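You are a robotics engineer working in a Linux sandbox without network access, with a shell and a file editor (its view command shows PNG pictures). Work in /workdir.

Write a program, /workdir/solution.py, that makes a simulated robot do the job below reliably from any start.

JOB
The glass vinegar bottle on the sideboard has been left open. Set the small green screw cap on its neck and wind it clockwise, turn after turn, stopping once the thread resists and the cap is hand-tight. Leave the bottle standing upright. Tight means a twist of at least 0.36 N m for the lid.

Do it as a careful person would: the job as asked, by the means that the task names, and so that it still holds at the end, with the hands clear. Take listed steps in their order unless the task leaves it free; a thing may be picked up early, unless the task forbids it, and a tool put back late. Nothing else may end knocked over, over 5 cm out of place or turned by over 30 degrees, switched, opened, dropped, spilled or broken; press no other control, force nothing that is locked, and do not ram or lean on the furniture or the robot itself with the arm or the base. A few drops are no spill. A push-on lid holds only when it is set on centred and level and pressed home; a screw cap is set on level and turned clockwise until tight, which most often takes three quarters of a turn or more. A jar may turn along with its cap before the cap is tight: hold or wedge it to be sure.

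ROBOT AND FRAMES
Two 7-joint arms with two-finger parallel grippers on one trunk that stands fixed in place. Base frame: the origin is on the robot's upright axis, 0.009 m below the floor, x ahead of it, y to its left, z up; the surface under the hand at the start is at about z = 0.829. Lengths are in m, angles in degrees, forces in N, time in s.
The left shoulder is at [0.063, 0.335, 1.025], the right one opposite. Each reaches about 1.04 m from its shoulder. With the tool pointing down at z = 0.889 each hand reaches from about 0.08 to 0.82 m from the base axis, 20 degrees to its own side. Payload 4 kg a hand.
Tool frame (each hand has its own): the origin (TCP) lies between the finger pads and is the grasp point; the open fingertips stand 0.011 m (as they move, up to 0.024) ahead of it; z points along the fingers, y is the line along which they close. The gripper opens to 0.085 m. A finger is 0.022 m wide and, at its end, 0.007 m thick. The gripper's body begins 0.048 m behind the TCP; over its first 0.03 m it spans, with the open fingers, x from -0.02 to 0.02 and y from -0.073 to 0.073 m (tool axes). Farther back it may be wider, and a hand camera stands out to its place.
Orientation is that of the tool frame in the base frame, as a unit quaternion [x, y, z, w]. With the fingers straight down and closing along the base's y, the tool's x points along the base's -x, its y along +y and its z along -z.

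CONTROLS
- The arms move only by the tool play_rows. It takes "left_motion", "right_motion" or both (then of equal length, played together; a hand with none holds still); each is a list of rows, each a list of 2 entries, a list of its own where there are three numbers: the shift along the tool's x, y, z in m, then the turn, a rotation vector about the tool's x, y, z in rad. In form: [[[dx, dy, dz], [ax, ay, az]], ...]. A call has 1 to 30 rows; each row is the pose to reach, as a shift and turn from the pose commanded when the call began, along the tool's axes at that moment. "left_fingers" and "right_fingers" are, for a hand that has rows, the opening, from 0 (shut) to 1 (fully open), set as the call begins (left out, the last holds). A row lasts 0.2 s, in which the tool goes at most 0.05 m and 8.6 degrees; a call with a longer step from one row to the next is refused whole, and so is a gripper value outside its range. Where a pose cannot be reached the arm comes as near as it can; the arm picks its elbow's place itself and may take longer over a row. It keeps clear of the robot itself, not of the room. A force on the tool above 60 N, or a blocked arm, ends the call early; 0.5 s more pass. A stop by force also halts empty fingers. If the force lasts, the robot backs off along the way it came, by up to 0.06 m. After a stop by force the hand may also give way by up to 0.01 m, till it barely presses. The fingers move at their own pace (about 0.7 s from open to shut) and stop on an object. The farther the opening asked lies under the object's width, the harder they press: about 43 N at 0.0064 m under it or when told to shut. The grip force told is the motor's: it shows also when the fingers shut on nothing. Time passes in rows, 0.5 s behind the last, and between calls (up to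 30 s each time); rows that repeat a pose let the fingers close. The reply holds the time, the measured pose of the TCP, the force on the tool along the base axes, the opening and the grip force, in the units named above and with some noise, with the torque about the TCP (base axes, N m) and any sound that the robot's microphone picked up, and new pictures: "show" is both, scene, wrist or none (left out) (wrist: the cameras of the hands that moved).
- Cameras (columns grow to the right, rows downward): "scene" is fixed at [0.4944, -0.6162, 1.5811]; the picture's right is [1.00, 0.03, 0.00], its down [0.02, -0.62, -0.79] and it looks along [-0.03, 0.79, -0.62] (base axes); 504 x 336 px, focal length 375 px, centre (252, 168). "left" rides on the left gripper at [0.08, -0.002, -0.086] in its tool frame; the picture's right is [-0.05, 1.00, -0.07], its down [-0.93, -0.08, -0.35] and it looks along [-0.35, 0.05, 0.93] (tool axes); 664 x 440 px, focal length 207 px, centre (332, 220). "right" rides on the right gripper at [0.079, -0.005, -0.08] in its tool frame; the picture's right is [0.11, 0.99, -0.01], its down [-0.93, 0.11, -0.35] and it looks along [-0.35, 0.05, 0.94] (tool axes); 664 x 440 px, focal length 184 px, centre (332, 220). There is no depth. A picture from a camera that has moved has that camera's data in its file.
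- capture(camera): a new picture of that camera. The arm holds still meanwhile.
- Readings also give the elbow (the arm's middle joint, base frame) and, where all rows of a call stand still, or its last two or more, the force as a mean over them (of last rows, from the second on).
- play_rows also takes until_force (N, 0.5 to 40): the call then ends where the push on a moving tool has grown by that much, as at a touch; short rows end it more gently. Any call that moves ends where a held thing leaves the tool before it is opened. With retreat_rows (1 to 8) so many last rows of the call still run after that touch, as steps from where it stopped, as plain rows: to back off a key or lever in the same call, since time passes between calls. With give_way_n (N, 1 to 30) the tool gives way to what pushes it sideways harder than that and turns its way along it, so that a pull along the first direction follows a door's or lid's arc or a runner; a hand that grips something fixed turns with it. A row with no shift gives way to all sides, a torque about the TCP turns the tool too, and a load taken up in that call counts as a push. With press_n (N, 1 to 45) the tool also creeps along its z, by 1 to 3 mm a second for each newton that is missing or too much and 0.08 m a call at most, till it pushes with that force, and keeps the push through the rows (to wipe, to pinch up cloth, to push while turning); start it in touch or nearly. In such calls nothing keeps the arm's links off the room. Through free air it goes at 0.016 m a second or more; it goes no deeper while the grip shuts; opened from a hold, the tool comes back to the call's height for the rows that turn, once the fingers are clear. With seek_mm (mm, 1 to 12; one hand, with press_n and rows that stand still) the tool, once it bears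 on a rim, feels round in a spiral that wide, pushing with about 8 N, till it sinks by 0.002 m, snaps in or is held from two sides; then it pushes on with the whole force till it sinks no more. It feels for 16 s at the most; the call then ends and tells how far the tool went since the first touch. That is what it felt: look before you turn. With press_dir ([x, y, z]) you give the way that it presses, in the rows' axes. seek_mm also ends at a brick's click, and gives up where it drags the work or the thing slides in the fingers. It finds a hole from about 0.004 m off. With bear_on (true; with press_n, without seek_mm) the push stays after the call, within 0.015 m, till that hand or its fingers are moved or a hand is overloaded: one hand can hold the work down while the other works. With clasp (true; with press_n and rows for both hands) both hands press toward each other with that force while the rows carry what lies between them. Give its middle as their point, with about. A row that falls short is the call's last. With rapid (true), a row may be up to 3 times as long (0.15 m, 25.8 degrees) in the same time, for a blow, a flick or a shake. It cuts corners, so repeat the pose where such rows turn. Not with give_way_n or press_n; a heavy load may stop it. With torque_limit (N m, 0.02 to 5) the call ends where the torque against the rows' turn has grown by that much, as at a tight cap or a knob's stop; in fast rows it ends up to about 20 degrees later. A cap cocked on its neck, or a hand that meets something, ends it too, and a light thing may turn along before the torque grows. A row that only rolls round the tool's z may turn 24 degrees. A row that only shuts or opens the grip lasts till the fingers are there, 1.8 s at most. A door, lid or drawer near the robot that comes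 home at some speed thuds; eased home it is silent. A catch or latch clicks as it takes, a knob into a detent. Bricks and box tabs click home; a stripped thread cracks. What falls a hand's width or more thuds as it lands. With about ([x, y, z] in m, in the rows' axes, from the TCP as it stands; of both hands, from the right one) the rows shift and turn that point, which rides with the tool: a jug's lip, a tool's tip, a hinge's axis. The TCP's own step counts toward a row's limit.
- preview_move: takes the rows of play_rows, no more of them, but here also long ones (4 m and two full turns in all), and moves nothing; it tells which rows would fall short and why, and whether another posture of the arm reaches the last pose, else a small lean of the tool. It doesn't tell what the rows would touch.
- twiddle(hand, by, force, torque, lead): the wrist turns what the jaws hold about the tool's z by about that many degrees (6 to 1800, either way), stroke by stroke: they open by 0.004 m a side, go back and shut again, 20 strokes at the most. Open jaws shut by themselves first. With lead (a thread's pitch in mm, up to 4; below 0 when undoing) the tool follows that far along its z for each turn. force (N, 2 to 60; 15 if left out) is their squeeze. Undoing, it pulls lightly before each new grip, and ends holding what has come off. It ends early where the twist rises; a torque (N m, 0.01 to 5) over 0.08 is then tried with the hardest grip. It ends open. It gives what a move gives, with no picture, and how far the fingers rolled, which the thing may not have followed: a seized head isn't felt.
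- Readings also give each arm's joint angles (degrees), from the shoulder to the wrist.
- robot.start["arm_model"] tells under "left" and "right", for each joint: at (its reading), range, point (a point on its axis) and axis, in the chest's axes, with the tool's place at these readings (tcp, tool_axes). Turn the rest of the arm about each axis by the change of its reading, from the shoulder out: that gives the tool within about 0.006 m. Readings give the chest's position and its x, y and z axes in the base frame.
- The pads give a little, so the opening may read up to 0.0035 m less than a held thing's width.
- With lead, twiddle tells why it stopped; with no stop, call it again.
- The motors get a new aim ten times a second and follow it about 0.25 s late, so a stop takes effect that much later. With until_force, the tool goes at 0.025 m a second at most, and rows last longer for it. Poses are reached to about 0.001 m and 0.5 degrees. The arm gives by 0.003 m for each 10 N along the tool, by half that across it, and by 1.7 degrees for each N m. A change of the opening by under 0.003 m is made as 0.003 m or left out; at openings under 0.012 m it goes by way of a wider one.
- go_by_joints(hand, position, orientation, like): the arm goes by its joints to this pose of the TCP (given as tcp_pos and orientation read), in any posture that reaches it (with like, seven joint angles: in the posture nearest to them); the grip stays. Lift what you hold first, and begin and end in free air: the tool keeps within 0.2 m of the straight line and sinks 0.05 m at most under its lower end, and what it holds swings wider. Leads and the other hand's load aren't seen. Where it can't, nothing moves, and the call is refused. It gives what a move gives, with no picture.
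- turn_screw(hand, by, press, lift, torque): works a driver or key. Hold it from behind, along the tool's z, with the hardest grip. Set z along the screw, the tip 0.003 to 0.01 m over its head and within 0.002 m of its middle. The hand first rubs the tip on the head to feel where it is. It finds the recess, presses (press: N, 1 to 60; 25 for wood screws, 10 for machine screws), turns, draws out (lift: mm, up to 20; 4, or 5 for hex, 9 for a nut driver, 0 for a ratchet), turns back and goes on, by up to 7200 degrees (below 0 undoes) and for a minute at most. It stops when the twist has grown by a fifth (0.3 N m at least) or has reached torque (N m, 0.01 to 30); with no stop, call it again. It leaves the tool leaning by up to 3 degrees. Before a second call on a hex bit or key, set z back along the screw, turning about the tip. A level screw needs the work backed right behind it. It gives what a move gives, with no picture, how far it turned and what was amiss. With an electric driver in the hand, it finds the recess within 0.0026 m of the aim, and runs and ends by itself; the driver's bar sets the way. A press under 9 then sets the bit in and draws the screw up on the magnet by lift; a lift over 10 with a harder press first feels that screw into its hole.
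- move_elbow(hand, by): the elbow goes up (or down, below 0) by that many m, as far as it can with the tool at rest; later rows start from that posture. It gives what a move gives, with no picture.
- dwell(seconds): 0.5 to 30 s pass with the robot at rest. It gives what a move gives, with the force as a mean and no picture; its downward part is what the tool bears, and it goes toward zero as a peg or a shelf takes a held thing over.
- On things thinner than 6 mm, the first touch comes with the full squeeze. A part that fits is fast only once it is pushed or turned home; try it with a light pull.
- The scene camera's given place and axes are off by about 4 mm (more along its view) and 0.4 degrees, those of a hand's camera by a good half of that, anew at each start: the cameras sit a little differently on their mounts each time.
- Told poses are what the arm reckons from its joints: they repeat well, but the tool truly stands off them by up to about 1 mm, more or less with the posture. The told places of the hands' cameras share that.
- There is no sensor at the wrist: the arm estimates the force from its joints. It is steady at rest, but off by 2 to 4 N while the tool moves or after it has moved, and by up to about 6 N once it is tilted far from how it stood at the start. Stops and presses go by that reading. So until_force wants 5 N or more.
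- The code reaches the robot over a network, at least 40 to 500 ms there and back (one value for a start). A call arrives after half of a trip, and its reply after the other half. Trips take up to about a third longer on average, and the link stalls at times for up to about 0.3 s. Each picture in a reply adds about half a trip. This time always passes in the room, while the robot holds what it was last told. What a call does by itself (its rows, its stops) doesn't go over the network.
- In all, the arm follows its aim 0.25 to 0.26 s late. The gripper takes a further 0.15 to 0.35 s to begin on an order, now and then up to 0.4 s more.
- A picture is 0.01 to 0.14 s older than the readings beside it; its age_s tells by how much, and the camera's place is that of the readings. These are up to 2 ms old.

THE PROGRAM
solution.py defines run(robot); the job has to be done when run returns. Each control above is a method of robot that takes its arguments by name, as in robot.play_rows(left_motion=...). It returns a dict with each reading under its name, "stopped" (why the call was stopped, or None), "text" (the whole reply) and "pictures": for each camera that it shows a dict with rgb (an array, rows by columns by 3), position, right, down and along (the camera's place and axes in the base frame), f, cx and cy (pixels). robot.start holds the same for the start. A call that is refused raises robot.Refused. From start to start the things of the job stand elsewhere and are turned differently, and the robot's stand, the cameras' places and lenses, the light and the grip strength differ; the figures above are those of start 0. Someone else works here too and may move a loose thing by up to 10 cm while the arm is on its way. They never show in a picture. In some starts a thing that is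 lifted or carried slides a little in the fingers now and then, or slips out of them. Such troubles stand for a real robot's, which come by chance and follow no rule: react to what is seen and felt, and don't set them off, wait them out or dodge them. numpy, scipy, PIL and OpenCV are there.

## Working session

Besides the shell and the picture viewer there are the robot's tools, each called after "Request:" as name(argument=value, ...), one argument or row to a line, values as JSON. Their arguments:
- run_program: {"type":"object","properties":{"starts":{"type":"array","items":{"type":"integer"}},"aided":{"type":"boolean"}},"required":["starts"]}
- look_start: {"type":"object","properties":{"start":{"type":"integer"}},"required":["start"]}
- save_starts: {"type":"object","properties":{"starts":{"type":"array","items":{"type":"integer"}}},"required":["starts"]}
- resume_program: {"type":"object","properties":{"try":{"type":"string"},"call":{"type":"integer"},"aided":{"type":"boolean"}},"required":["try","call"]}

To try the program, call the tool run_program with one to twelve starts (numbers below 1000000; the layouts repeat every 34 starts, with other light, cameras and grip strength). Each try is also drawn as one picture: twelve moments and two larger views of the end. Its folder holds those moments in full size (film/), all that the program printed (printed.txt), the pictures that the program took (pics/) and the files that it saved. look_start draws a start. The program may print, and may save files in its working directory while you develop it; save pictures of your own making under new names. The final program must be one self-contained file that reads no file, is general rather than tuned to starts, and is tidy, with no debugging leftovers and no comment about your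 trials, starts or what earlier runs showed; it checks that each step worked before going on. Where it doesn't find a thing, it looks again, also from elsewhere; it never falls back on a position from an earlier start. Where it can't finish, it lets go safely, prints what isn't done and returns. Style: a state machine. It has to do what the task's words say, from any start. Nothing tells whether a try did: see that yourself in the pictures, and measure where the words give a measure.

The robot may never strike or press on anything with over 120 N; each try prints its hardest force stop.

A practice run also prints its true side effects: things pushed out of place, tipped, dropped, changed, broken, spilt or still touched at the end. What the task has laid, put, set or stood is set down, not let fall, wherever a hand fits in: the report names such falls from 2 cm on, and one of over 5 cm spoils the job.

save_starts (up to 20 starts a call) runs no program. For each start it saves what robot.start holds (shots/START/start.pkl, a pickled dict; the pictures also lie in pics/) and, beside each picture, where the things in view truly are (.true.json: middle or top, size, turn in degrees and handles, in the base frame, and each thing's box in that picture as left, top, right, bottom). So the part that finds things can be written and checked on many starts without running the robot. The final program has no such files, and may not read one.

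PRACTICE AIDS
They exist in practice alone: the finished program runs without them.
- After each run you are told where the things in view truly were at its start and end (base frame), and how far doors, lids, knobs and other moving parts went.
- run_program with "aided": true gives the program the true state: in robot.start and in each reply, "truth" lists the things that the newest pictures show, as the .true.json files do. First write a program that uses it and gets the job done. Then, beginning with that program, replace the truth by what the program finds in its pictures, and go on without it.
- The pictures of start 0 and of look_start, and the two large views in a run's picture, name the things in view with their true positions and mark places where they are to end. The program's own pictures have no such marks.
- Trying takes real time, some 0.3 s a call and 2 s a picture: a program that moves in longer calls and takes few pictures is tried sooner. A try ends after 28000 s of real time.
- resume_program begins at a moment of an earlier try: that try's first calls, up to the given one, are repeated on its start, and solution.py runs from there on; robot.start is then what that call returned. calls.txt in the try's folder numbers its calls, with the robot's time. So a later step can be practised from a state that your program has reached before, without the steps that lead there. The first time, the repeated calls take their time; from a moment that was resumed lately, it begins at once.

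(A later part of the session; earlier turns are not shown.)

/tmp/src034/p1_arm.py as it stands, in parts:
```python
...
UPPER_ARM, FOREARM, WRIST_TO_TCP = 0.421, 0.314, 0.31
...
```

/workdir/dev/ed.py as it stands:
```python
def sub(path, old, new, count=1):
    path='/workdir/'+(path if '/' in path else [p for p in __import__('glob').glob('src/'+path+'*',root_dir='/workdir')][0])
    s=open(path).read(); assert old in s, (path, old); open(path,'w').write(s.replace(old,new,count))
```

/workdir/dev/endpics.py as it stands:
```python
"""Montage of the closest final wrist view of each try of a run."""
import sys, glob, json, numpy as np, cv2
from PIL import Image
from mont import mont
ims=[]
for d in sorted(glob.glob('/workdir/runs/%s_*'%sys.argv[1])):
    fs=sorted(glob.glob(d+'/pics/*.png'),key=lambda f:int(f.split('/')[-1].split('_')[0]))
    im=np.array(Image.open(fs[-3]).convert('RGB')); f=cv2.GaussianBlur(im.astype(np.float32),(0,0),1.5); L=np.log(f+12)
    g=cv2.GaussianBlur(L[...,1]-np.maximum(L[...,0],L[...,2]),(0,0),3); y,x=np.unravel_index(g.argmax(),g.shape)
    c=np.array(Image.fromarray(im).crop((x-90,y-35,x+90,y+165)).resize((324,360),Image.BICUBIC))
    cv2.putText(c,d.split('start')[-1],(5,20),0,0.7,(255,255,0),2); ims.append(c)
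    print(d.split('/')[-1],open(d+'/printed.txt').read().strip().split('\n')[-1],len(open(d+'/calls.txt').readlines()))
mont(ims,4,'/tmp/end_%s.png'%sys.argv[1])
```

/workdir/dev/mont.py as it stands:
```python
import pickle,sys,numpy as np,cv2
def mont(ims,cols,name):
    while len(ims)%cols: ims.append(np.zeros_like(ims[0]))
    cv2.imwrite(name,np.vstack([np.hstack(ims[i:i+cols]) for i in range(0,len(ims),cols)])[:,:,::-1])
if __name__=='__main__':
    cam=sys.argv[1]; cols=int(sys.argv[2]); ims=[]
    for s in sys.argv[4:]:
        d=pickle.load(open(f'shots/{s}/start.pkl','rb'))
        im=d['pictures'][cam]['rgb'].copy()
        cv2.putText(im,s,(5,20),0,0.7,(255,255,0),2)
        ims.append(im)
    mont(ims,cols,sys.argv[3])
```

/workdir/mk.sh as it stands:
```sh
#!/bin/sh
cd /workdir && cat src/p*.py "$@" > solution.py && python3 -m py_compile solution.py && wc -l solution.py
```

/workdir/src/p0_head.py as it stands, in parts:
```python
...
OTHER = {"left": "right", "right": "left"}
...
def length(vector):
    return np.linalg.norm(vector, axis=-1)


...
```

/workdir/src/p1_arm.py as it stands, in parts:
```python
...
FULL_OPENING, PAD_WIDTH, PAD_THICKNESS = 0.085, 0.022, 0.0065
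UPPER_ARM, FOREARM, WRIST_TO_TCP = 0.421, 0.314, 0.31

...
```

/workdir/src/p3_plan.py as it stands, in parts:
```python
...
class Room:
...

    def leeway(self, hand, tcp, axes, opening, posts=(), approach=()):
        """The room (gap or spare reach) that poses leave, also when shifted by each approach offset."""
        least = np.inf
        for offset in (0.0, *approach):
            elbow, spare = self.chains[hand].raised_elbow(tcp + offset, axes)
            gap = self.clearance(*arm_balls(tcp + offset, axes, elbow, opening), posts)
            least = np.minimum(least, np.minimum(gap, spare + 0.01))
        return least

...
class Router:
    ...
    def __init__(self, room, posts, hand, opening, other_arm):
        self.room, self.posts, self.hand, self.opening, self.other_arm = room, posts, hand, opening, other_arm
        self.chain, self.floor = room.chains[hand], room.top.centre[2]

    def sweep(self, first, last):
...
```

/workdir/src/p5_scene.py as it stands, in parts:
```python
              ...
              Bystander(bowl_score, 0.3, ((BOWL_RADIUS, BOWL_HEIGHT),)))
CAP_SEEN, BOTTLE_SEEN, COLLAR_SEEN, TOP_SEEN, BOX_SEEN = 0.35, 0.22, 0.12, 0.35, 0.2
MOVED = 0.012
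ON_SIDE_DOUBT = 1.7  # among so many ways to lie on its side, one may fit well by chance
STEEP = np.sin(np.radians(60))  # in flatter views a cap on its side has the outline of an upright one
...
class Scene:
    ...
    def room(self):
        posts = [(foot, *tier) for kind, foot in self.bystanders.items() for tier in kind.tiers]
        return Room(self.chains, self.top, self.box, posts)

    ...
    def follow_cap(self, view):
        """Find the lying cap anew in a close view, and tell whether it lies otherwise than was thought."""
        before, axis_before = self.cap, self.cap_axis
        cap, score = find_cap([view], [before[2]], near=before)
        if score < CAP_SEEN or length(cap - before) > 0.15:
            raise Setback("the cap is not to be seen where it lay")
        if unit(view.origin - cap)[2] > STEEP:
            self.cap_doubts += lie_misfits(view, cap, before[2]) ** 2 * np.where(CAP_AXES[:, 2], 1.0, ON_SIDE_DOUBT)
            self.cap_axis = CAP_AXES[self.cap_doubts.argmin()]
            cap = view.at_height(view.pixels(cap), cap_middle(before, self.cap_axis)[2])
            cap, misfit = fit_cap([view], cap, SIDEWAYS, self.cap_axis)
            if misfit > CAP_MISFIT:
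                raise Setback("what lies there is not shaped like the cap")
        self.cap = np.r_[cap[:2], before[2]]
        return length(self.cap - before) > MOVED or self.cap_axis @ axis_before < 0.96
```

```bash
cd /workdir/runs; grep -n -m1 -B12 "PRINT MOVE_CAP: the right arm" 047_start229/log.txt | cut -c1-190; grep -n -m1 -B14 "no room" 047_start229/log.txt | cut -c1-170
```

```text
76-  > touch_down 0.8432 (10.6 under)
77-  > touch err -0.4
78-  > find_cap n1 [0.4913, -0.2432, 0.8326] score 0.59 err [1.3, -1.2, -0.4]
79-  > follow_cap False axis [0.0, 0.0, 1.0] err [0.8, -0.8]
80-  #35 t87 R 2  [0.4827, -0.2347, 0.8464] hd -39.9 p 30.2 w 50.4 F [-0.9, -3.5, 0.6] elb 8 sp 55 [53, 46, 4, 126, -95, -58, 8]
81-  #36 t88 R 1 {'right_fingers': 0.0} [0.4827, -0.2347, 0.8465] hd -39.9 p 30.2 w 31.2 F [-0.9, -3.2, 0.9] elb 8 sp 55 [53, 46, 4, 126, -95, -58, 8]
82-  #37 t90 R 4  [0.4823, -0.2349, 0.8857] hd -39.9 p 30.2 w 31.2 F [-1.0, -3.7, -0.6] elb 6 sp 54 [53, 40, 4, 127, -99, -59, 16]
83-  #38 t92 R 0  [0.4818, -0.2356, 0.9457] hd -39.9 p 30.2 w 31.2 F [-2.3, -4.2, -0.3] elb 7 sp 62 [51, 30, 0, 125, -104, -63, 28]
84-   REFUSED go_by_joints was refused: it found no way there; nothing moved
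85-  #40 t101 R 22 {'until_force': 15} [0.6045, -0.0471, 0.9325] hd -30.4 p 43.8 w 0.0 F [-1.4, -3.4, 1.0] elb 19 sp 127 [31, 29, -5, 112, -70, -18, 1]
86-   TEXT stopped in row 18 (right hand): the held thing left the tool; the commanded pose is now the measured one ['stopped in row 18 (right hand): the held thing left the tool; the comman
87-  cpu 3.1
88:PRINT MOVE_CAP: the right arm stopped in row 18 (right hand): the held thing left the tool; the commanded pose is now the measured one
120-  #60 snap15_left_rest.pkl [0.724, 0.309, 0.839] tilt 90 yaw 74.0
121-  > locate water_bottle_score n7 [0.5657, 0.2441, 0.8236] score 0.81 err [-0.3, -0.9, -0.4]
122-  > locate spray_bottle_score n7 [0.4732, 0.3611, 0.8236] score 0.52 err [-6.8, -16.9, -0.4]
123-  > locate bowl_score n7 [0.3754, 0.1376, 0.8236] score 0.66 err [-0.6, 1.6, -0.4]
124-  > locate open_bottle_score n7 [0.6484, 0.2039, 0.8236] score 0.56 err [0.4, -0.1, -0.4]
125-  > find_cap n7 [0.727, 0.3079, 0.8326] score 0.61 err [3.0, -1.1, -6.4]
126-  > find_cap n7 [0.6671, 0.265, 0.9576] score 0.08 err [-56.9, -44.0, 118.6]
127-  cpu 3.7
128-STATE plan #60
129-  cpu 0.0
130-  > plan State.MOVE_CAP room 6 pick L-55/55/0 hold R85/10/95 stroke 15..-30
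131-STATE move_cap #60
132-  > plan_cap_move None
133-  cpu 1.5
134:PRINT MOVE_CAP: the hands have no room to bring the cap to the bottle
```

```bash
cd /workdir/dev; cat t7.py; (time python3 t7.py) > /tmp/t7_before.txt 2>&1; python3 - <<'E'
from ed import sub
sub('p5','''CAP_SEEN, BOTTLE_SEEN, COLLAR_SEEN, TOP_SEEN, BOX_SEEN = 0.35, 0.22, 0.12, 0.35, 0.2
''','''CAP_SEEN, BOTTLE_SEEN, COLLAR_SEEN, TOP_SEEN, BOX_SEEN = 0.35, 0.22, 0.12, 0.35, 0.2
NEAR_CAP_SEEN = 0.2  # from close by, the inside of an upturned cap shows little colour
''')
sub('p5','if score < CAP_SEEN or length(cap - before) > 0.15:','if score < NEAR_CAP_SEEN or length(cap - before) > 0.15:')
sub('p3','''    def leeway(self, hand, tcp, axes, opening, posts=(), approach=()):
        """The room (gap or spare reach) that poses leave, also when shifted by each approach offset."""
        least = np.inf
''','''    def other_shoulder(self, hand):
        """A post that covers the other arm's base and raised upper arm."""
        shoulder = self.chains[OTHER[hand]].shoulder
        return shoulder * (1, 1, 0), SHOULDER_RADIUS, shoulder[2] + UPPER_ARM

    def leeway(self, hand, tcp, axes, opening, posts=(), approach=()):
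        """The room (gap or spare reach) that poses leave, also when shifted by each approach offset."""
        least, posts = np.inf, [*posts, self.other_shoulder(hand)]
''')
sub('p3','''        self.room, self.posts, self.hand, self.opening, self.other_arm = room, posts, hand, opening, other_arm
        self.chain, self.floor = room.chains[hand], room.top.centre[2]
''','''        self.room, self.hand, self.opening, self.other_arm = room, hand, opening, other_arm
        self.chain, self.floor, self.posts = room.chains[hand], room.top.centre[2], [*posts, room.other_shoulder(hand)]
''')
sub('p1','UPPER_ARM, FOREARM, WRIST_TO_TCP = 0.421, 0.314, 0.31','SHOULDER_RADIUS, UPPER_ARM, FOREARM, WRIST_TO_TCP = 0.1, 0.421, 0.314, 0.31')
E
python3 t7.py > /tmp/t7_after.txt 2>&1; diff /tmp/t7_before.txt /tmp/t7_after.txt
```

```text
from lib import *
from multiprocessing import Pool
def one(s):
    room,P,st=trueroom(s); a=plan_work(room,P['bottle'],P['cap'])
    sh=a.room<FAIR_ROOM and plan_better_place(room,P['bottle'],P['cap'])
    return '%d:%.0f'%(s,a.room*1000)+('>%.0f(%.0f)'%(sh.room*1000,100*length(sh.target-P["bottle"])) if sh else '')
print(*Pool(4).map(one,range(34)))
2,5d1
< 
< real	0m7.200s
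< user	0m9.581s
< sys	0m0.171s
```

```bash
cd /workdir; ./mk.sh; awk 'length>120' solution.py; python3 -m pyflakes solution.py 2>&1 | head
```

```text
1664 solution.py
python3.13: No module named pyflakes
```

Request:
run_program(
  starts=[6801,6804,6807,6810,6812,6815,6817,6820,6823,6826,6829,6832],
)

```text
start 6801: the program ran to its end; ended at 266 s after 162 calls; force stops 0; side effects: none; picture: runs/048_start6801/film.png
truly, at the start (base frame, m): condiment bottle middle [0.867, -0.036, 0.934], turned -110.0 degrees; box lid middle [0.545, -0.365, 0.925], turned -130.0 degrees; shoe box middle [0.545, -0.365, 0.878], turned -130.0 degrees
truly, at the end (base frame, m): condiment bottle middle [0.868, -0.036, 0.934], turned -109.0 degrees; box lid middle [0.545, -0.365, 0.925], turned -130.0 degrees; shoe box middle [0.545, -0.365, 0.878], turned -130.0 degrees
truly, parts that move: top sideboard drawer slides from 0 (shut) to 308 (open) mm: 0 at the start, 0 to 0 on the way, 0 at the end
The cap is wound on by 266 degrees, to a twist of 0.70 N m.

start 6804: the program ran to its end; ended at 318 s after 173 calls; force stops 0; side effects: none; picture: runs/048_start6804/film.png
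truly, at the start (base frame, m): condiment bottle middle [0.497, 0.58, 0.934], turned 166.0 degrees; box lid middle [0.504, 0.2, 0.924], turned -64.0 degrees; shoe box middle [0.504, 0.2, 0.878], turned -64.0 degrees; lid middle [0.508, 0.496, 0.826], turned 91.0 degrees
truly, at the end (base frame, m): condiment bottle middle [0.498, 0.578, 0.934], turned 165.0 degrees; lid middle [0.498, 0.578, 1.045], turned -169.0 degrees; box lid middle [0.504, 0.2, 0.924], turned -64.0 degrees; rolled socks middle [0.544, -0.284, 0.9], turned -6.0 degrees; rolled socks middle [0.546, -0.394, 0.887], turned 121.0 degrees; shoe box middle [0.504, 0.2, 0.878], turned -64.0 degrees
truly, parts that move: top sideboard drawer slides from 0 (shut) to 308 (open) mm: 0 at the start, 0 to 0 on the way, 0 at the end
The cap is wound on by 280 degrees, to a twist of 0.64 N m.

start 6807: the program ran to its end; ended at 302 s after 210 calls; force stops 0; side effects: none; picture: runs/048_start6807/film.png
truly, at the start (base frame, m): condiment bottle middle [0.674, 0.16, 0.938], turned -18.0 degrees; lid middle [0.572, 0.275, 1.031], turned 39.0 degrees; cereal bowl middle [0.385, 0.209, 0.855], turned 72.0 degrees; water bottle middle [0.572, 0.275, 0.928], turned 39.0 degrees; lid middle [0.481, -0.198, 0.83], turned 84.0 degrees; small spray bottle trigger middle [0.528, 0.435, 1.002], turned to -0.0 degrees (shut 0.0, open 20.0); small spray bottle middle [0.512, 0.409, 0.934], turned -122.0 degrees
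truly, at the end (base frame, m): condiment bottle middle [0.673, 0.16, 0.938], turned -25.0 degrees; lid middle [0.572, 0.275, 1.031], turned 39.0 degrees; small spray bottle trigger middle [0.528, 0.435, 1.002], turned to -0.0 degrees (shut 0.0, open 20.0); box lid middle [0.493, -0.485, 0.928], turned -78.0 degrees; lid middle [0.673, 0.16, 1.049], turned -136.0 degrees; small spray bottle middle [0.512, 0.409, 0.934], turned -122.0 degrees; water bottle middle [0.572, 0.275, 0.928], turned 39.0 degrees; shoe box middle [0.493, -0.485, 0.882], turned -78.0 degrees; cereal bowl middle [0.385, 0.209, 0.855], turned 72.0 degrees
truly, parts that move: small spray bottle trigger turns from 0 (shut) to 20 (open) degrees: -0 at the start, -0 to -0 on the way, -0 at the end
The cap is wound on by 315 degrees, to a twist of 0.50 N m.

start 6810: the program ran to its end; ended at 248 s after 164 calls; force stops 0; side effects: none; picture: runs/048_start6810/film.png
truly, at the start (base frame, m): condiment bottle middle [0.872, 0.149, 0.937], turned 5.0 degrees; box lid middle [0.506, -0.274, 0.928], turned -135.0 degrees; shoe box middle [0.506, -0.274, 0.881], turned -135.0 degrees
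truly, at the end (base frame, m): condiment bottle middle [0.872, 0.15, 0.937], turned 5.0 degrees; box lid middle [0.506, -0.274, 0.928], turned -135.0 degrees; shoe box middle [0.506, -0.274, 0.881], turned -135.0 degrees
truly, parts that move: top sideboard drawer slides from 0 (shut) to 308 (open) mm: 0 at the start, 0 to 0 on the way, 0 at the end
The cap is wound on by 270 degrees, to a twist of 0.65 N m.

start 6812: the program ran to its end; ended at 281 s after 188 calls; force stops 0; side effects: none; picture: runs/048_start6812/film.png
truly, at the start (base frame, m): condiment bottle middle [0.975, 0.092, 0.929], turned -122.0 degrees; box lid middle [0.561, -0.203, 0.92], turned -113.0 degrees; shoe box middle [0.561, -0.203, 0.873], turned -113.0 degrees
truly, at the end (base frame, m): condiment bottle middle [0.975, 0.092, 0.929], turned -121.0 degrees; box lid middle [0.561, -0.203, 0.92], turned -113.0 degrees; shoe box middle [0.561, -0.203, 0.873], turned -113.0 degrees
truly, parts that move: top sideboard drawer slides from 0 (shut) to 308 (open) mm: 0 at the start, 0 to 0 on the way, 0 at the end; small spray bottle trigger turns from 0 (shut) to 20 (open) degrees: -0 at the start, -0 to -0 on the way, -0 at the end; middle sideboard drawer slides from 0 (shut) to 308 (open) mm: 0 at the start, 0 to 0 on the way, 0 at the end
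The cap is wound on by 270 degrees, to a twist of 0.63 N m.

start 6815: the program ran to its end; ended at 259 s after 177 calls; force stops 0; side effects: none; picture: runs/048_start6815/film.png
truly, at the start (base frame, m): condiment bottle middle [0.933, 0.029, 0.939], turned 45.0 degrees; box lid middle [0.548, -0.278, 0.93], turned -163.0 degrees; shoe box middle [0.548, -0.278, 0.883], turned -163.0 degrees
truly, at the end (base frame, m): condiment bottle middle [0.934, 0.028, 0.939], turned 45.0 degrees; box lid middle [0.548, -0.278, 0.93], turned -163.0 degrees; shoe box middle [0.548, -0.278, 0.883], turned -163.0 degrees
truly, parts that move: top sideboard drawer slides from 0 (shut) to 308 (open) mm: 0 at the start, 0 to 0 on the way, 0 at the end
The cap is wound on by 290 degrees, to a twist of 0.66 N m.

start 6817: the program ran to its end; ended at 287 s after 197 calls; force stops 0; side effects: none; picture: runs/048_start6817/film.png
truly, at the start (base frame, m): condiment bottle middle [0.958, 0.031, 0.929], turned -120.0 degrees; box lid middle [0.471, -0.352, 0.92], turned -139.0 degrees; shoe box middle [0.471, -0.352, 0.873], turned -139.0 degrees
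truly, at the end (base frame, m): condiment bottle middle [0.964, 0.029, 0.929], turned -122.0 degrees; box lid middle [0.471, -0.352, 0.92], turned -139.0 degrees; shoe box middle [0.471, -0.352, 0.873], turned -139.0 degrees
truly, parts that move: top sideboard drawer slides from 0 (shut) to 308 (open) mm: 0 at the start, 0 to 0 on the way, 0 at the end; small spray bottle trigger turns from 0 (shut) to 20 (open) degrees: -0 at the start, -0 to -0 on the way, -0 at the end; middle sideboard drawer slides from 0 (shut) to 308 (open) mm: 0 at the start, 0 to 0 on the way, 0 at the end
The cap is wound on by 281 degrees, to a twist of 0.67 N m.

start 6820: the program ran to its end; ended at 332 s after 179 calls; force stops 0; side effects: none; picture: runs/048_start6820/film.png
truly, at the start (base frame, m): condiment bottle middle [0.841, -0.114, 0.935], turned -24.0 degrees; box lid middle [0.553, -0.347, 0.926], turned -126.0 degrees; shoe box middle [0.553, -0.347, 0.879], turned -126.0 degrees
truly, at the end (base frame, m): condiment bottle middle [0.841, -0.114, 0.935], turned -24.0 degrees; box lid middle [0.553, -0.347, 0.926], turned -126.0 degrees; shoe box middle [0.553, -0.347, 0.879], turned -126.0 degrees
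The cap is wound on by 284 degrees, to a twist of 0.85 N m.

start 6823: the program ran to its end; ended at 266 s after 176 calls; force stops 0; side effects: none; picture: runs/048_start6823/film.png
truly, at the start (base frame, m): condiment bottle middle [0.626, 0.144, 0.934], turned -12.0 degrees; small spray bottle trigger middle [0.426, 0.466, 0.998], turned to -0.0 degrees (shut 0.0, open 20.0); small spray bottle middle [0.435, 0.436, 0.93], turned -73.0 degrees; lid middle [0.458, -0.181, 0.827], turned 89.0 degrees; lid middle [0.505, 0.293, 1.028], turned 139.0 degrees; cereal bowl middle [0.376, 0.153, 0.852], turned 53.0 degrees
truly, at the end (base frame, m): condiment bottle middle [0.626, 0.143, 0.934], turned -13.0 degrees; lid middle [0.505, 0.293, 1.028], turned 139.0 degrees; lid middle [0.626, 0.143, 1.045], turned -126.0 degrees; water bottle middle [0.505, 0.293, 0.924], turned 139.0 degrees; small spray bottle middle [0.435, 0.436, 0.93], turned -73.0 degrees; box lid middle [0.457, -0.534, 0.925], turned -114.0 degrees; shoe box middle [0.457, -0.534, 0.878], turned -114.0 degrees; cereal bowl middle [0.376, 0.153, 0.852], turned 53.0 degrees
truly, parts that move: small spray bottle trigger turns from 0 (shut) to 20 (open) degrees: -0 at the start, -0 to -0 on the way, -0 at the end; top sideboard drawer slides from 0 (shut) to 308 (open) mm: 0 at the start, 0 to 0 on the way, 0 at the end
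The cap is wound on by 282 degrees, to a twist of 0.67 N m.

start 6826: the program ran to its end; ended at 377 s after 254 calls; force stops 0; side effects: none; picture: runs/048_start6826/film.png
truly, at the start (base frame, m): condiment bottle middle [0.963, 0.295, 0.933], turned 75.0 degrees; box lid middle [0.575, -0.124, 0.924], turned -115.0 degrees; shoe box middle [0.575, -0.124, 0.877], turned -115.0 degrees
truly, at the end (base frame, m): condiment bottle middle [0.969, 0.293, 0.933], turned 72.0 degrees; box lid middle [0.575, -0.124, 0.924], turned -115.0 degrees; rolled socks middle [0.257, -0.517, 0.886], turned 50.0 degrees
truly, parts that move: small spray bottle trigger turns from 0 (shut) to 20 (open) degrees: -0 at the start, -0 to -0 on the way, -0 at the end; top sideboard drawer slides from 0 (shut) to 308 (open) mm: 0 at the start, 0 to 0 on the way, 0 at the end
RETURN_BOTTLE: the bottle has slid in the fingers
The cap is wound on by 307 degrees, to a twist of 0.63 N m.

start 6829: the program ran to its end; ended at 343 s after 222 calls; force stops 0; side effects: none; picture: runs/048_start6829/film.png
truly, at the start (base frame, m): condiment bottle middle [0.727, 0.566, 0.939], turned 42.0 degrees; box lid middle [0.598, 0.172, 0.929], turned -103.0 degrees; shoe box middle [0.598, 0.172, 0.882], turned -103.0 degrees; lid middle [0.551, 0.473, 0.831], turned 87.0 degrees; rolled socks middle [0.535, -0.307, 0.892], turned 87.0 degrees
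truly, at the end (base frame, m): condiment bottle middle [0.726, 0.57, 0.939], turned 51.0 degrees; rolled socks middle [0.535, -0.307, 0.892], turned 87.0 degrees; rolled socks middle [0.53, -0.417, 0.892], turned 117.0 degrees; box lid middle [0.598, 0.172, 0.929], turned -103.0 degrees; lid middle [0.726, 0.57, 1.05], turned -154.0 degrees
The cap is wound on by 263 degrees, to a twist of 0.65 N m.

start 6832: the program ran to its end; ended at 319 s after 184 calls; force stops 0; side effects: none; picture: runs/048_start6832/film.png
truly, at the start (base frame, m): condiment bottle middle [0.919, 0.044, 0.936], turned 89.0 degrees; box lid middle [0.488, -0.252, 0.927], turned -111.0 degrees; shoe box middle [0.488, -0.252, 0.88], turned -111.0 degrees
truly, at the end (base frame, m): condiment bottle middle [0.919, 0.044, 0.936], turned 89.0 degrees; box lid middle [0.488, -0.252, 0.927], turned -111.0 degrees; shoe box middle [0.488, -0.252, 0.88], turned -111.0 degrees
truly, parts that move: top sideboard drawer slides from 0 (shut) to 308 (open) mm: 0 at the start, 0 to 0 on the way, 0 at the end; middle sideboard drawer slides from 0 (shut) to 308 (open) mm: 0 at the start, 0 to 0 on the way, 0 at the end
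The cap is wound on by 288 degrees, to a twist of 0.65 N m.
```

```bash
cd /workdir; cp solution.py /tmp/final048.py; rm -rf /tmp/src048; cp -r src /tmp/src048; python3 dev/endpics.py 048; ls -la /tmp/end_048.png
```

```text
048_start6801 The cap is wound on by 266 degrees, to a twist of 0.70 N m. 162
048_start6804 The cap is wound on by 280 degrees, to a twist of 0.64 N m. 172
048_start6807 The cap is wound on by 315 degrees, to a twist of 0.50 N m. 210
048_start6810 The cap is wound on by 270 degrees, to a twist of 0.65 N m. 164
048_start6812 The cap is wound on by 270 degrees, to a twist of 0.63 N m. 188
048_start6815 The cap is wound on by 290 degrees, to a twist of 0.66 N m. 177
048_start6817 The cap is wound on by 281 degrees, to a twist of 0.67 N m. 197
048_start6820 The cap is wound on by 284 degrees, to a twist of 0.85 N m. 178
048_start6823 The cap is wound on by 282 degrees, to a twist of 0.67 N m. 176
048_start6826 The cap is wound on by 307 degrees, to a twist of 0.63 N m. 254
048_start6829 The cap is wound on by 263 degrees, to a twist of 0.65 N m. 222
048_start6832 The cap is wound on by 288 degrees, to a twist of 0.65 N m. 184
-rw-r--r-- 1 agent agent 1644402 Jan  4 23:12 /tmp/end_048.png
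```

View /tmp/end_048.png

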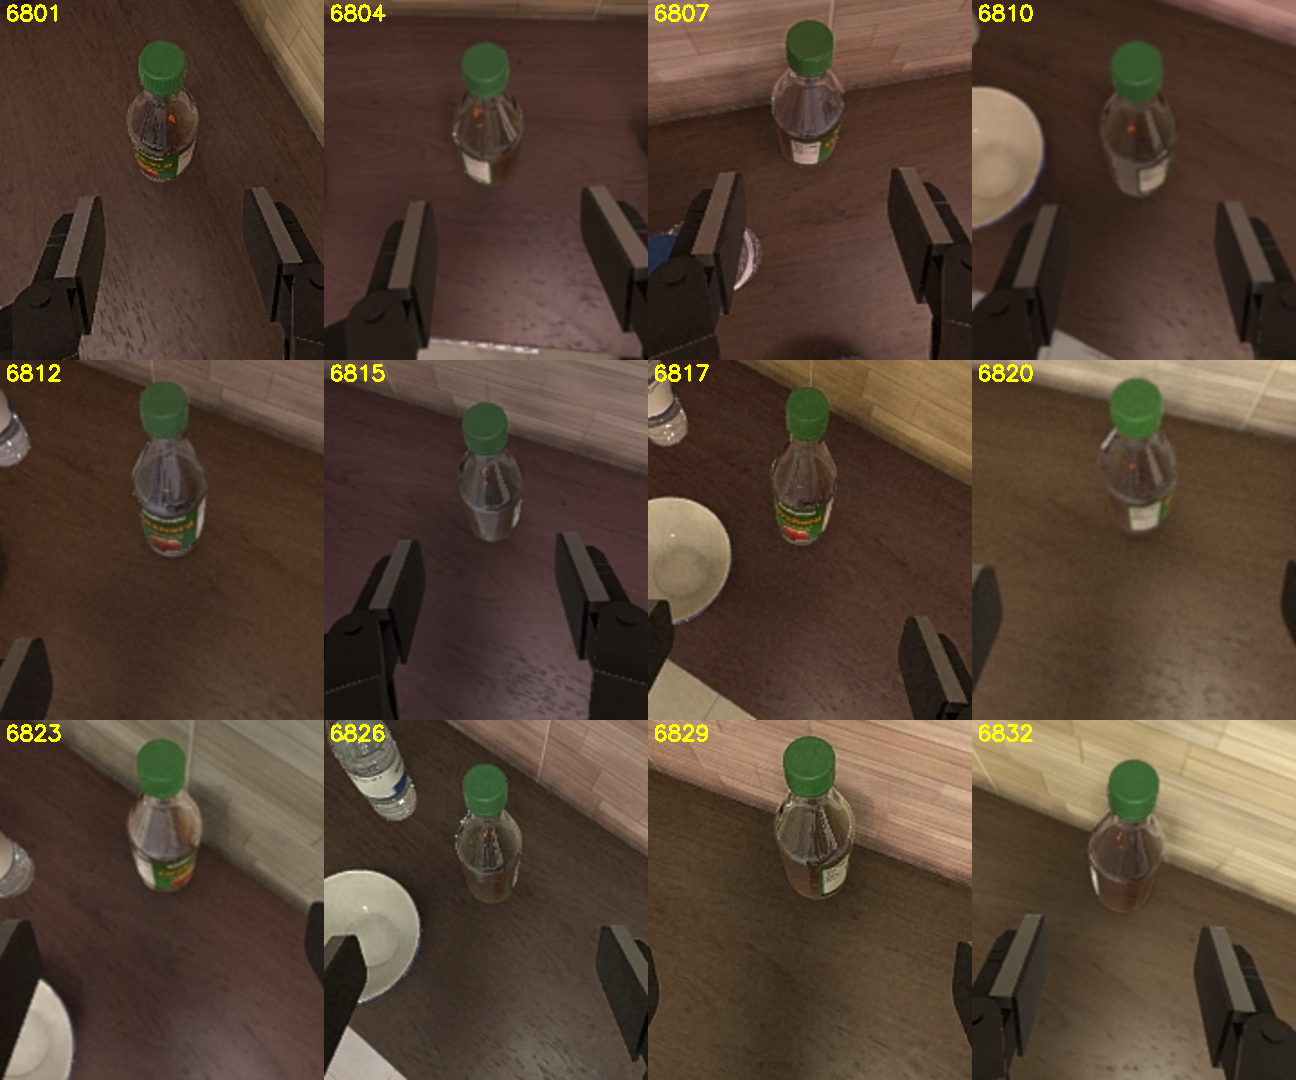

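Request:
run_program(
  starts=[6800,6802,6805,6808,6811,6814,6818,6821,6824,6827,6830],
)

```text
start 6800: the program ran to its end; ended at 273 s after 190 calls; force stops 0; side effects: none; picture: runs/049_start6800/film.png
truly, at the start (base frame, m): condiment bottle middle [0.708, 0.193, 0.946], turned 53.0 degrees; lid middle [0.608, 0.289, 1.039], turned 95.0 degrees; small spray bottle trigger middle [0.521, 0.447, 1.01], turned to -0.0 degrees (shut 0.0, open 20.0); cereal bowl middle [0.432, 0.165, 0.863], turned 131.0 degrees; small spray bottle middle [0.515, 0.417, 0.942], turned -100.0 degrees; water bottle middle [0.608, 0.289, 0.936], turned 95.0 degrees; lid middle [0.539, -0.19, 0.838], turned 90.0 degrees
truly, at the end (base frame, m): condiment bottle middle [0.706, 0.192, 0.946], turned 45.0 degrees; lid middle [0.608, 0.289, 1.039], turned 95.0 degrees; small spray bottle middle [0.515, 0.417, 0.942], turned -100.0 degrees; lid middle [0.706, 0.192, 1.057], turned -128.0 degrees; water bottle middle [0.608, 0.289, 0.936], turned 95.0 degrees; box lid middle [0.535, -0.547, 0.936], turned -48.0 degrees; cereal bowl middle [0.432, 0.165, 0.863], turned 131.0 degrees; shoe box middle [0.535, -0.547, 0.89], turned -48.0 degrees
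truly, parts that move: small spray bottle trigger turns from 0 (shut) to 20 (open) degrees: -0 at the start, -0 to -0 on the way, -0 at the end
The cap is wound on by 315 degrees, to a twist of 0.52 N m.

start 6802: the program ran to its end; ended at 267 s after 179 calls; force stops 0; side effects: none; picture: runs/049_start6802/film.png
truly, at the start (base frame, m): condiment bottle middle [0.863, -0.021, 0.93], turned 95.0 degrees; box lid middle [0.579, -0.313, 0.921], turned -160.0 degrees
truly, at the end (base frame, m): condiment bottle middle [0.862, -0.021, 0.93], turned 91.0 degrees; box lid middle [0.579, -0.313, 0.921], turned -160.0 degrees; shoe box middle [0.579, -0.313, 0.874], turned -160.0 degrees
truly, parts that move: top sideboard drawer slides from 0 (shut) to 308 (open) mm: 0 at the start, 0 to 0 on the way, 0 at the end
The cap is wound on by 291 degrees, to a twist of 0.64 N m.

start 6805: the program ran to its end; ended at 271 s after 185 calls; force stops 0; side effects: none; picture: runs/049_start6805/film.png
truly, at the start (base frame, m): condiment bottle middle [0.821, 0.147, 0.931], turned -50.0 degrees; box lid middle [0.48, -0.27, 0.922], turned -128.0 degrees; shoe box middle [0.48, -0.27, 0.875], turned -128.0 degrees
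truly, at the end (base frame, m): condiment bottle middle [0.821, 0.146, 0.931], turned -50.0 degrees; box lid middle [0.48, -0.27, 0.922], turned -128.0 degrees; shoe box middle [0.48, -0.27, 0.875], turned -128.0 degrees
truly, parts that move: top sideboard drawer slides from 0 (shut) to 308 (open) mm: 0 at the start, 0 to 0 on the way, 0 at the end
The cap is wound on by 296 degrees, to a twist of 0.64 N m.

start 6808: the program ran to its end; ended at 292 s after 198 calls; force stops 0; side effects: none; picture: runs/049_start6808/film.png
truly, at the start (base frame, m): condiment bottle middle [0.559, 0.191, 0.944], turned -1.0 degrees; lid middle [0.525, 0.297, 1.038], turned 70.0 degrees; small spray bottle trigger middle [0.452, 0.442, 1.008], turned to -0.0 degrees (shut 0.0, open 20.0); water bottle middle [0.525, 0.297, 0.934], turned 70.0 degrees; small spray bottle middle [0.445, 0.413, 0.94], turned -103.0 degrees; cereal bowl middle [0.377, 0.159, 0.862], turned 109.0 degrees; lid middle [0.539, -0.197, 0.837], turned 97.0 degrees
truly, at the end (base frame, m): condiment bottle middle [0.559, 0.191, 0.944], turned -5.0 degrees; lid middle [0.525, 0.297, 1.038], turned 70.0 degrees; lid middle [0.559, 0.191, 1.055], turned -117.0 degrees; small spray bottle middle [0.445, 0.413, 0.94], turned -103.0 degrees; water bottle middle [0.525, 0.297, 0.934], turned 70.0 degrees; box lid middle [0.634, -0.559, 0.935], turned -76.0 degrees; cereal bowl middle [0.377, 0.159, 0.862], turned 109.0 degrees
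truly, parts that move: small spray bottle trigger turns from 0 (shut) to 20 (open) degrees: -0 at the start, -0 to -0 on the way, -0 at the end
The cap is wound on by 301 degrees, to a twist of 0.62 N m.

start 6811: the program ran to its end; ended at 793 s after 456 calls; force stops 0; side effects: none; picture: runs/049_start6811/film.png
truly, at the start (base frame, m): condiment bottle middle [0.744, 0.616, 0.932], turned 112.0 degrees; box lid middle [0.526, 0.111, 0.923], turned -97.0 degrees; shoe box middle [0.526, 0.111, 0.876], turned -97.0 degrees; lid middle [0.573, 0.467, 0.825], turned 85.0 degrees
truly, at the end (base frame, m): condiment bottle middle [0.752, 0.621, 0.932], turned 123.0 degrees; rolled socks middle [0.531, -0.313, 0.898], turned -12.0 degrees; rolled socks middle [0.523, -0.422, 0.886], turned 115.0 degrees; box lid middle [0.526, 0.111, 0.923], turned -97.0 degrees
truly, parts that move: top sideboard drawer slides from 0 (shut) to 308 (open) mm: 0 at the start, 0 to 0 on the way, 0 at the end
MOVE_BOTTLE: the bottle has slid in the fingers
MOVE_BOTTLE: the bottle has slid in the fingers
MOVE_BOTTLE: the bottle has slid in the fingers
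MOVE_BOTTLE: the bottle has slid in the fingers
MOVE_BOTTLE: the bottle has slid in the fingers
MOVE_BOTTLE: the bottle has slid in the fingers
MOVE_BOTTLE: the bottle has slid in the fingers
The cap is wound on by 290 degrees, to a twist of 0.62 N m.

start 6814: the program ran to its end; ended at 284 s after 174 calls; force stops 0; side effects: none; picture: runs/049_start6814/film.png
truly, at the start (base frame, m): condiment bottle middle [0.87, 0.018, 0.929], turned 32.0 degrees; box lid middle [0.523, -0.239, 0.92], turned -134.0 degrees; shoe box middle [0.523, -0.239, 0.873], turned -134.0 degrees
truly, at the end (base frame, m): condiment bottle middle [0.87, 0.018, 0.929], turned 26.0 degrees; box lid middle [0.523, -0.239, 0.92], turned -134.0 degrees; shoe box middle [0.523, -0.239, 0.873], turned -134.0 degrees
truly, parts that move: top sideboard drawer slides from 0 (shut) to 308 (open) mm: 0 at the start, 0 to 0 on the way, 0 at the end
The cap is wound on by 273 degrees, to a twist of 0.62 N m.

start 6818: the program ran to its end; ended at 253 s after 172 calls; force stops 0; side effects: none; picture: runs/049_start6818/film.png
truly, at the start (base frame, m): condiment bottle middle [0.747, 0.204, 0.937], turned -27.0 degrees; lid middle [0.648, 0.266, 1.031], turned 150.0 degrees; small spray bottle trigger middle [0.535, 0.433, 1.001], turned to -0.0 degrees (shut 0.0, open 20.0); small spray bottle middle [0.54, 0.403, 0.933], turned -80.0 degrees; cereal bowl middle [0.518, 0.195, 0.855], turned 36.0 degrees; water bottle middle [0.648, 0.266, 0.927], turned 150.0 degrees; lid middle [0.609, -0.211, 0.83], turned 93.0 degrees
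truly, at the end (base frame, m): condiment bottle middle [0.747, 0.203, 0.937], turned -27.0 degrees; lid middle [0.648, 0.266, 1.031], turned 150.0 degrees; small spray bottle middle [0.54, 0.403, 0.933], turned -80.0 degrees; lid middle [0.747, 0.203, 1.048], turned -117.0 degrees; box lid middle [0.606, -0.529, 0.928], turned -97.0 degrees; water bottle middle [0.648, 0.266, 0.927], turned 150.0 degrees; cereal bowl middle [0.518, 0.195, 0.855], turned 36.0 degrees
truly, parts that move: small spray bottle trigger turns from 0 (shut) to 20 (open) degrees: -0 at the start, -0 to -0 on the way, -0 at the end; top sideboard drawer slides from 0 (shut) to 308 (open) mm: 0 at the start, 0 to 0 on the way, 0 at the end
The cap is wound on by 280 degrees, to a twist of 0.72 N m.

start 6821: the program ran to its end; ended at 277 s after 186 calls; force stops 0; side effects: none; picture: runs/049_start6821/film.png
truly, at the start (base frame, m): condiment bottle middle [0.814, 0.051, 0.946], turned 2.0 degrees; box lid middle [0.543, -0.25, 0.937], turned -144.0 degrees; shoe box middle [0.543, -0.25, 0.89], turned -144.0 degrees
truly, at the end (base frame, m): condiment bottle middle [0.811, 0.052, 0.946], turned -5.0 degrees; box lid middle [0.543, -0.25, 0.937], turned -144.0 degrees; shoe box middle [0.543, -0.25, 0.89], turned -144.0 degrees
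truly, parts that move: top sideboard drawer slides from 0 (shut) to 308 (open) mm: 0 at the start, 0 to 0 on the way, 0 at the end
The cap is wound on by 287 degrees, to a twist of 0.63 N m.

start 6824: the program ran to its end; ended at 278 s after 176 calls; force stops 0; side effects: none; picture: runs/049_start6824/film.png
truly, at the start (base frame, m): condiment bottle middle [0.843, 0.137, 0.928], turned 74.0 degrees
truly, at the end (base frame, m): condiment bottle middle [0.842, 0.138, 0.928], turned 75.0 degrees; small spray bottle trigger middle [0.67, 0.51, 0.992], turned to -0.0 degrees (shut 0.0, open 20.0); lid middle [0.787, 0.336, 1.022], turned 122.0 degrees; box lid middle [0.744, -0.418, 0.919], turned -68.0 degrees; small spray bottle middle [0.682, 0.482, 0.924], turned -67.0 degrees
truly, parts that move: small spray bottle trigger turns from 0 (shut) to 20 (open) degrees: -0 at the start, -0 to -0 on the way, -0 at the end; top sideboard drawer slides from 0 (shut) to 308 (open) mm: 0 at the start, 0 to 0 on the way, 0 at the end
The cap is wound on by 283 degrees, to a twist of 0.63 N m.

start 6827: the program ran to its end; ended at 282 s after 177 calls; force stops 0; side effects: none; picture: runs/049_start6827/film.png
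truly, at the start (base frame, m): condiment bottle middle [0.688, 0.463, 0.931], turned -147.0 degrees; box lid middle [0.55, 0.063, 0.921], turned -84.0 degrees; shoe box middle [0.55, 0.063, 0.874], turned -84.0 degrees
truly, at the end (base frame, m): condiment bottle middle [0.688, 0.463, 0.931], turned -146.0 degrees; lid middle [0.688, 0.463, 1.042], turned -119.0 degrees; rolled socks middle [0.56, -0.349, 0.897], turned -95.0 degrees; rolled socks middle [0.551, -0.459, 0.884], turned 115.0 degrees; box lid middle [0.55, 0.063, 0.921], turned -84.0 degrees
truly, parts that move: top sideboard drawer slides from 0 (shut) to 308 (open) mm: 0 at the start, 0 to 0 on the way, 0 at the end
The cap is wound on by 280 degrees, to a twist of 0.67 N m.

start 6830: the program ran to its end; ended at 295 s after 178 calls; force stops 0; side effects: none; picture: runs/049_start6830/film.png
truly, at the start (base frame, m): condiment bottle middle [0.891, -0.19, 0.94], turned 101.0 degrees; box lid middle [0.495, -0.333, 0.931], turned -171.0 degrees; shoe box middle [0.495, -0.333, 0.884], turned -171.0 degrees
truly, at the end (base frame, m): condiment bottle middle [0.891, -0.191, 0.94], turned 103.0 degrees; box lid middle [0.495, -0.333, 0.931], turned -171.0 degrees; shoe box middle [0.495, -0.333, 0.884], turned -171.0 degrees
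truly, parts that move: top sideboard drawer slides from 0 (shut) to 308 (open) mm: 0 at the start, 0 to 0 on the way, 0 at the end
The cap is wound on by 285 degrees, to a twist of 0.63 N m.
```

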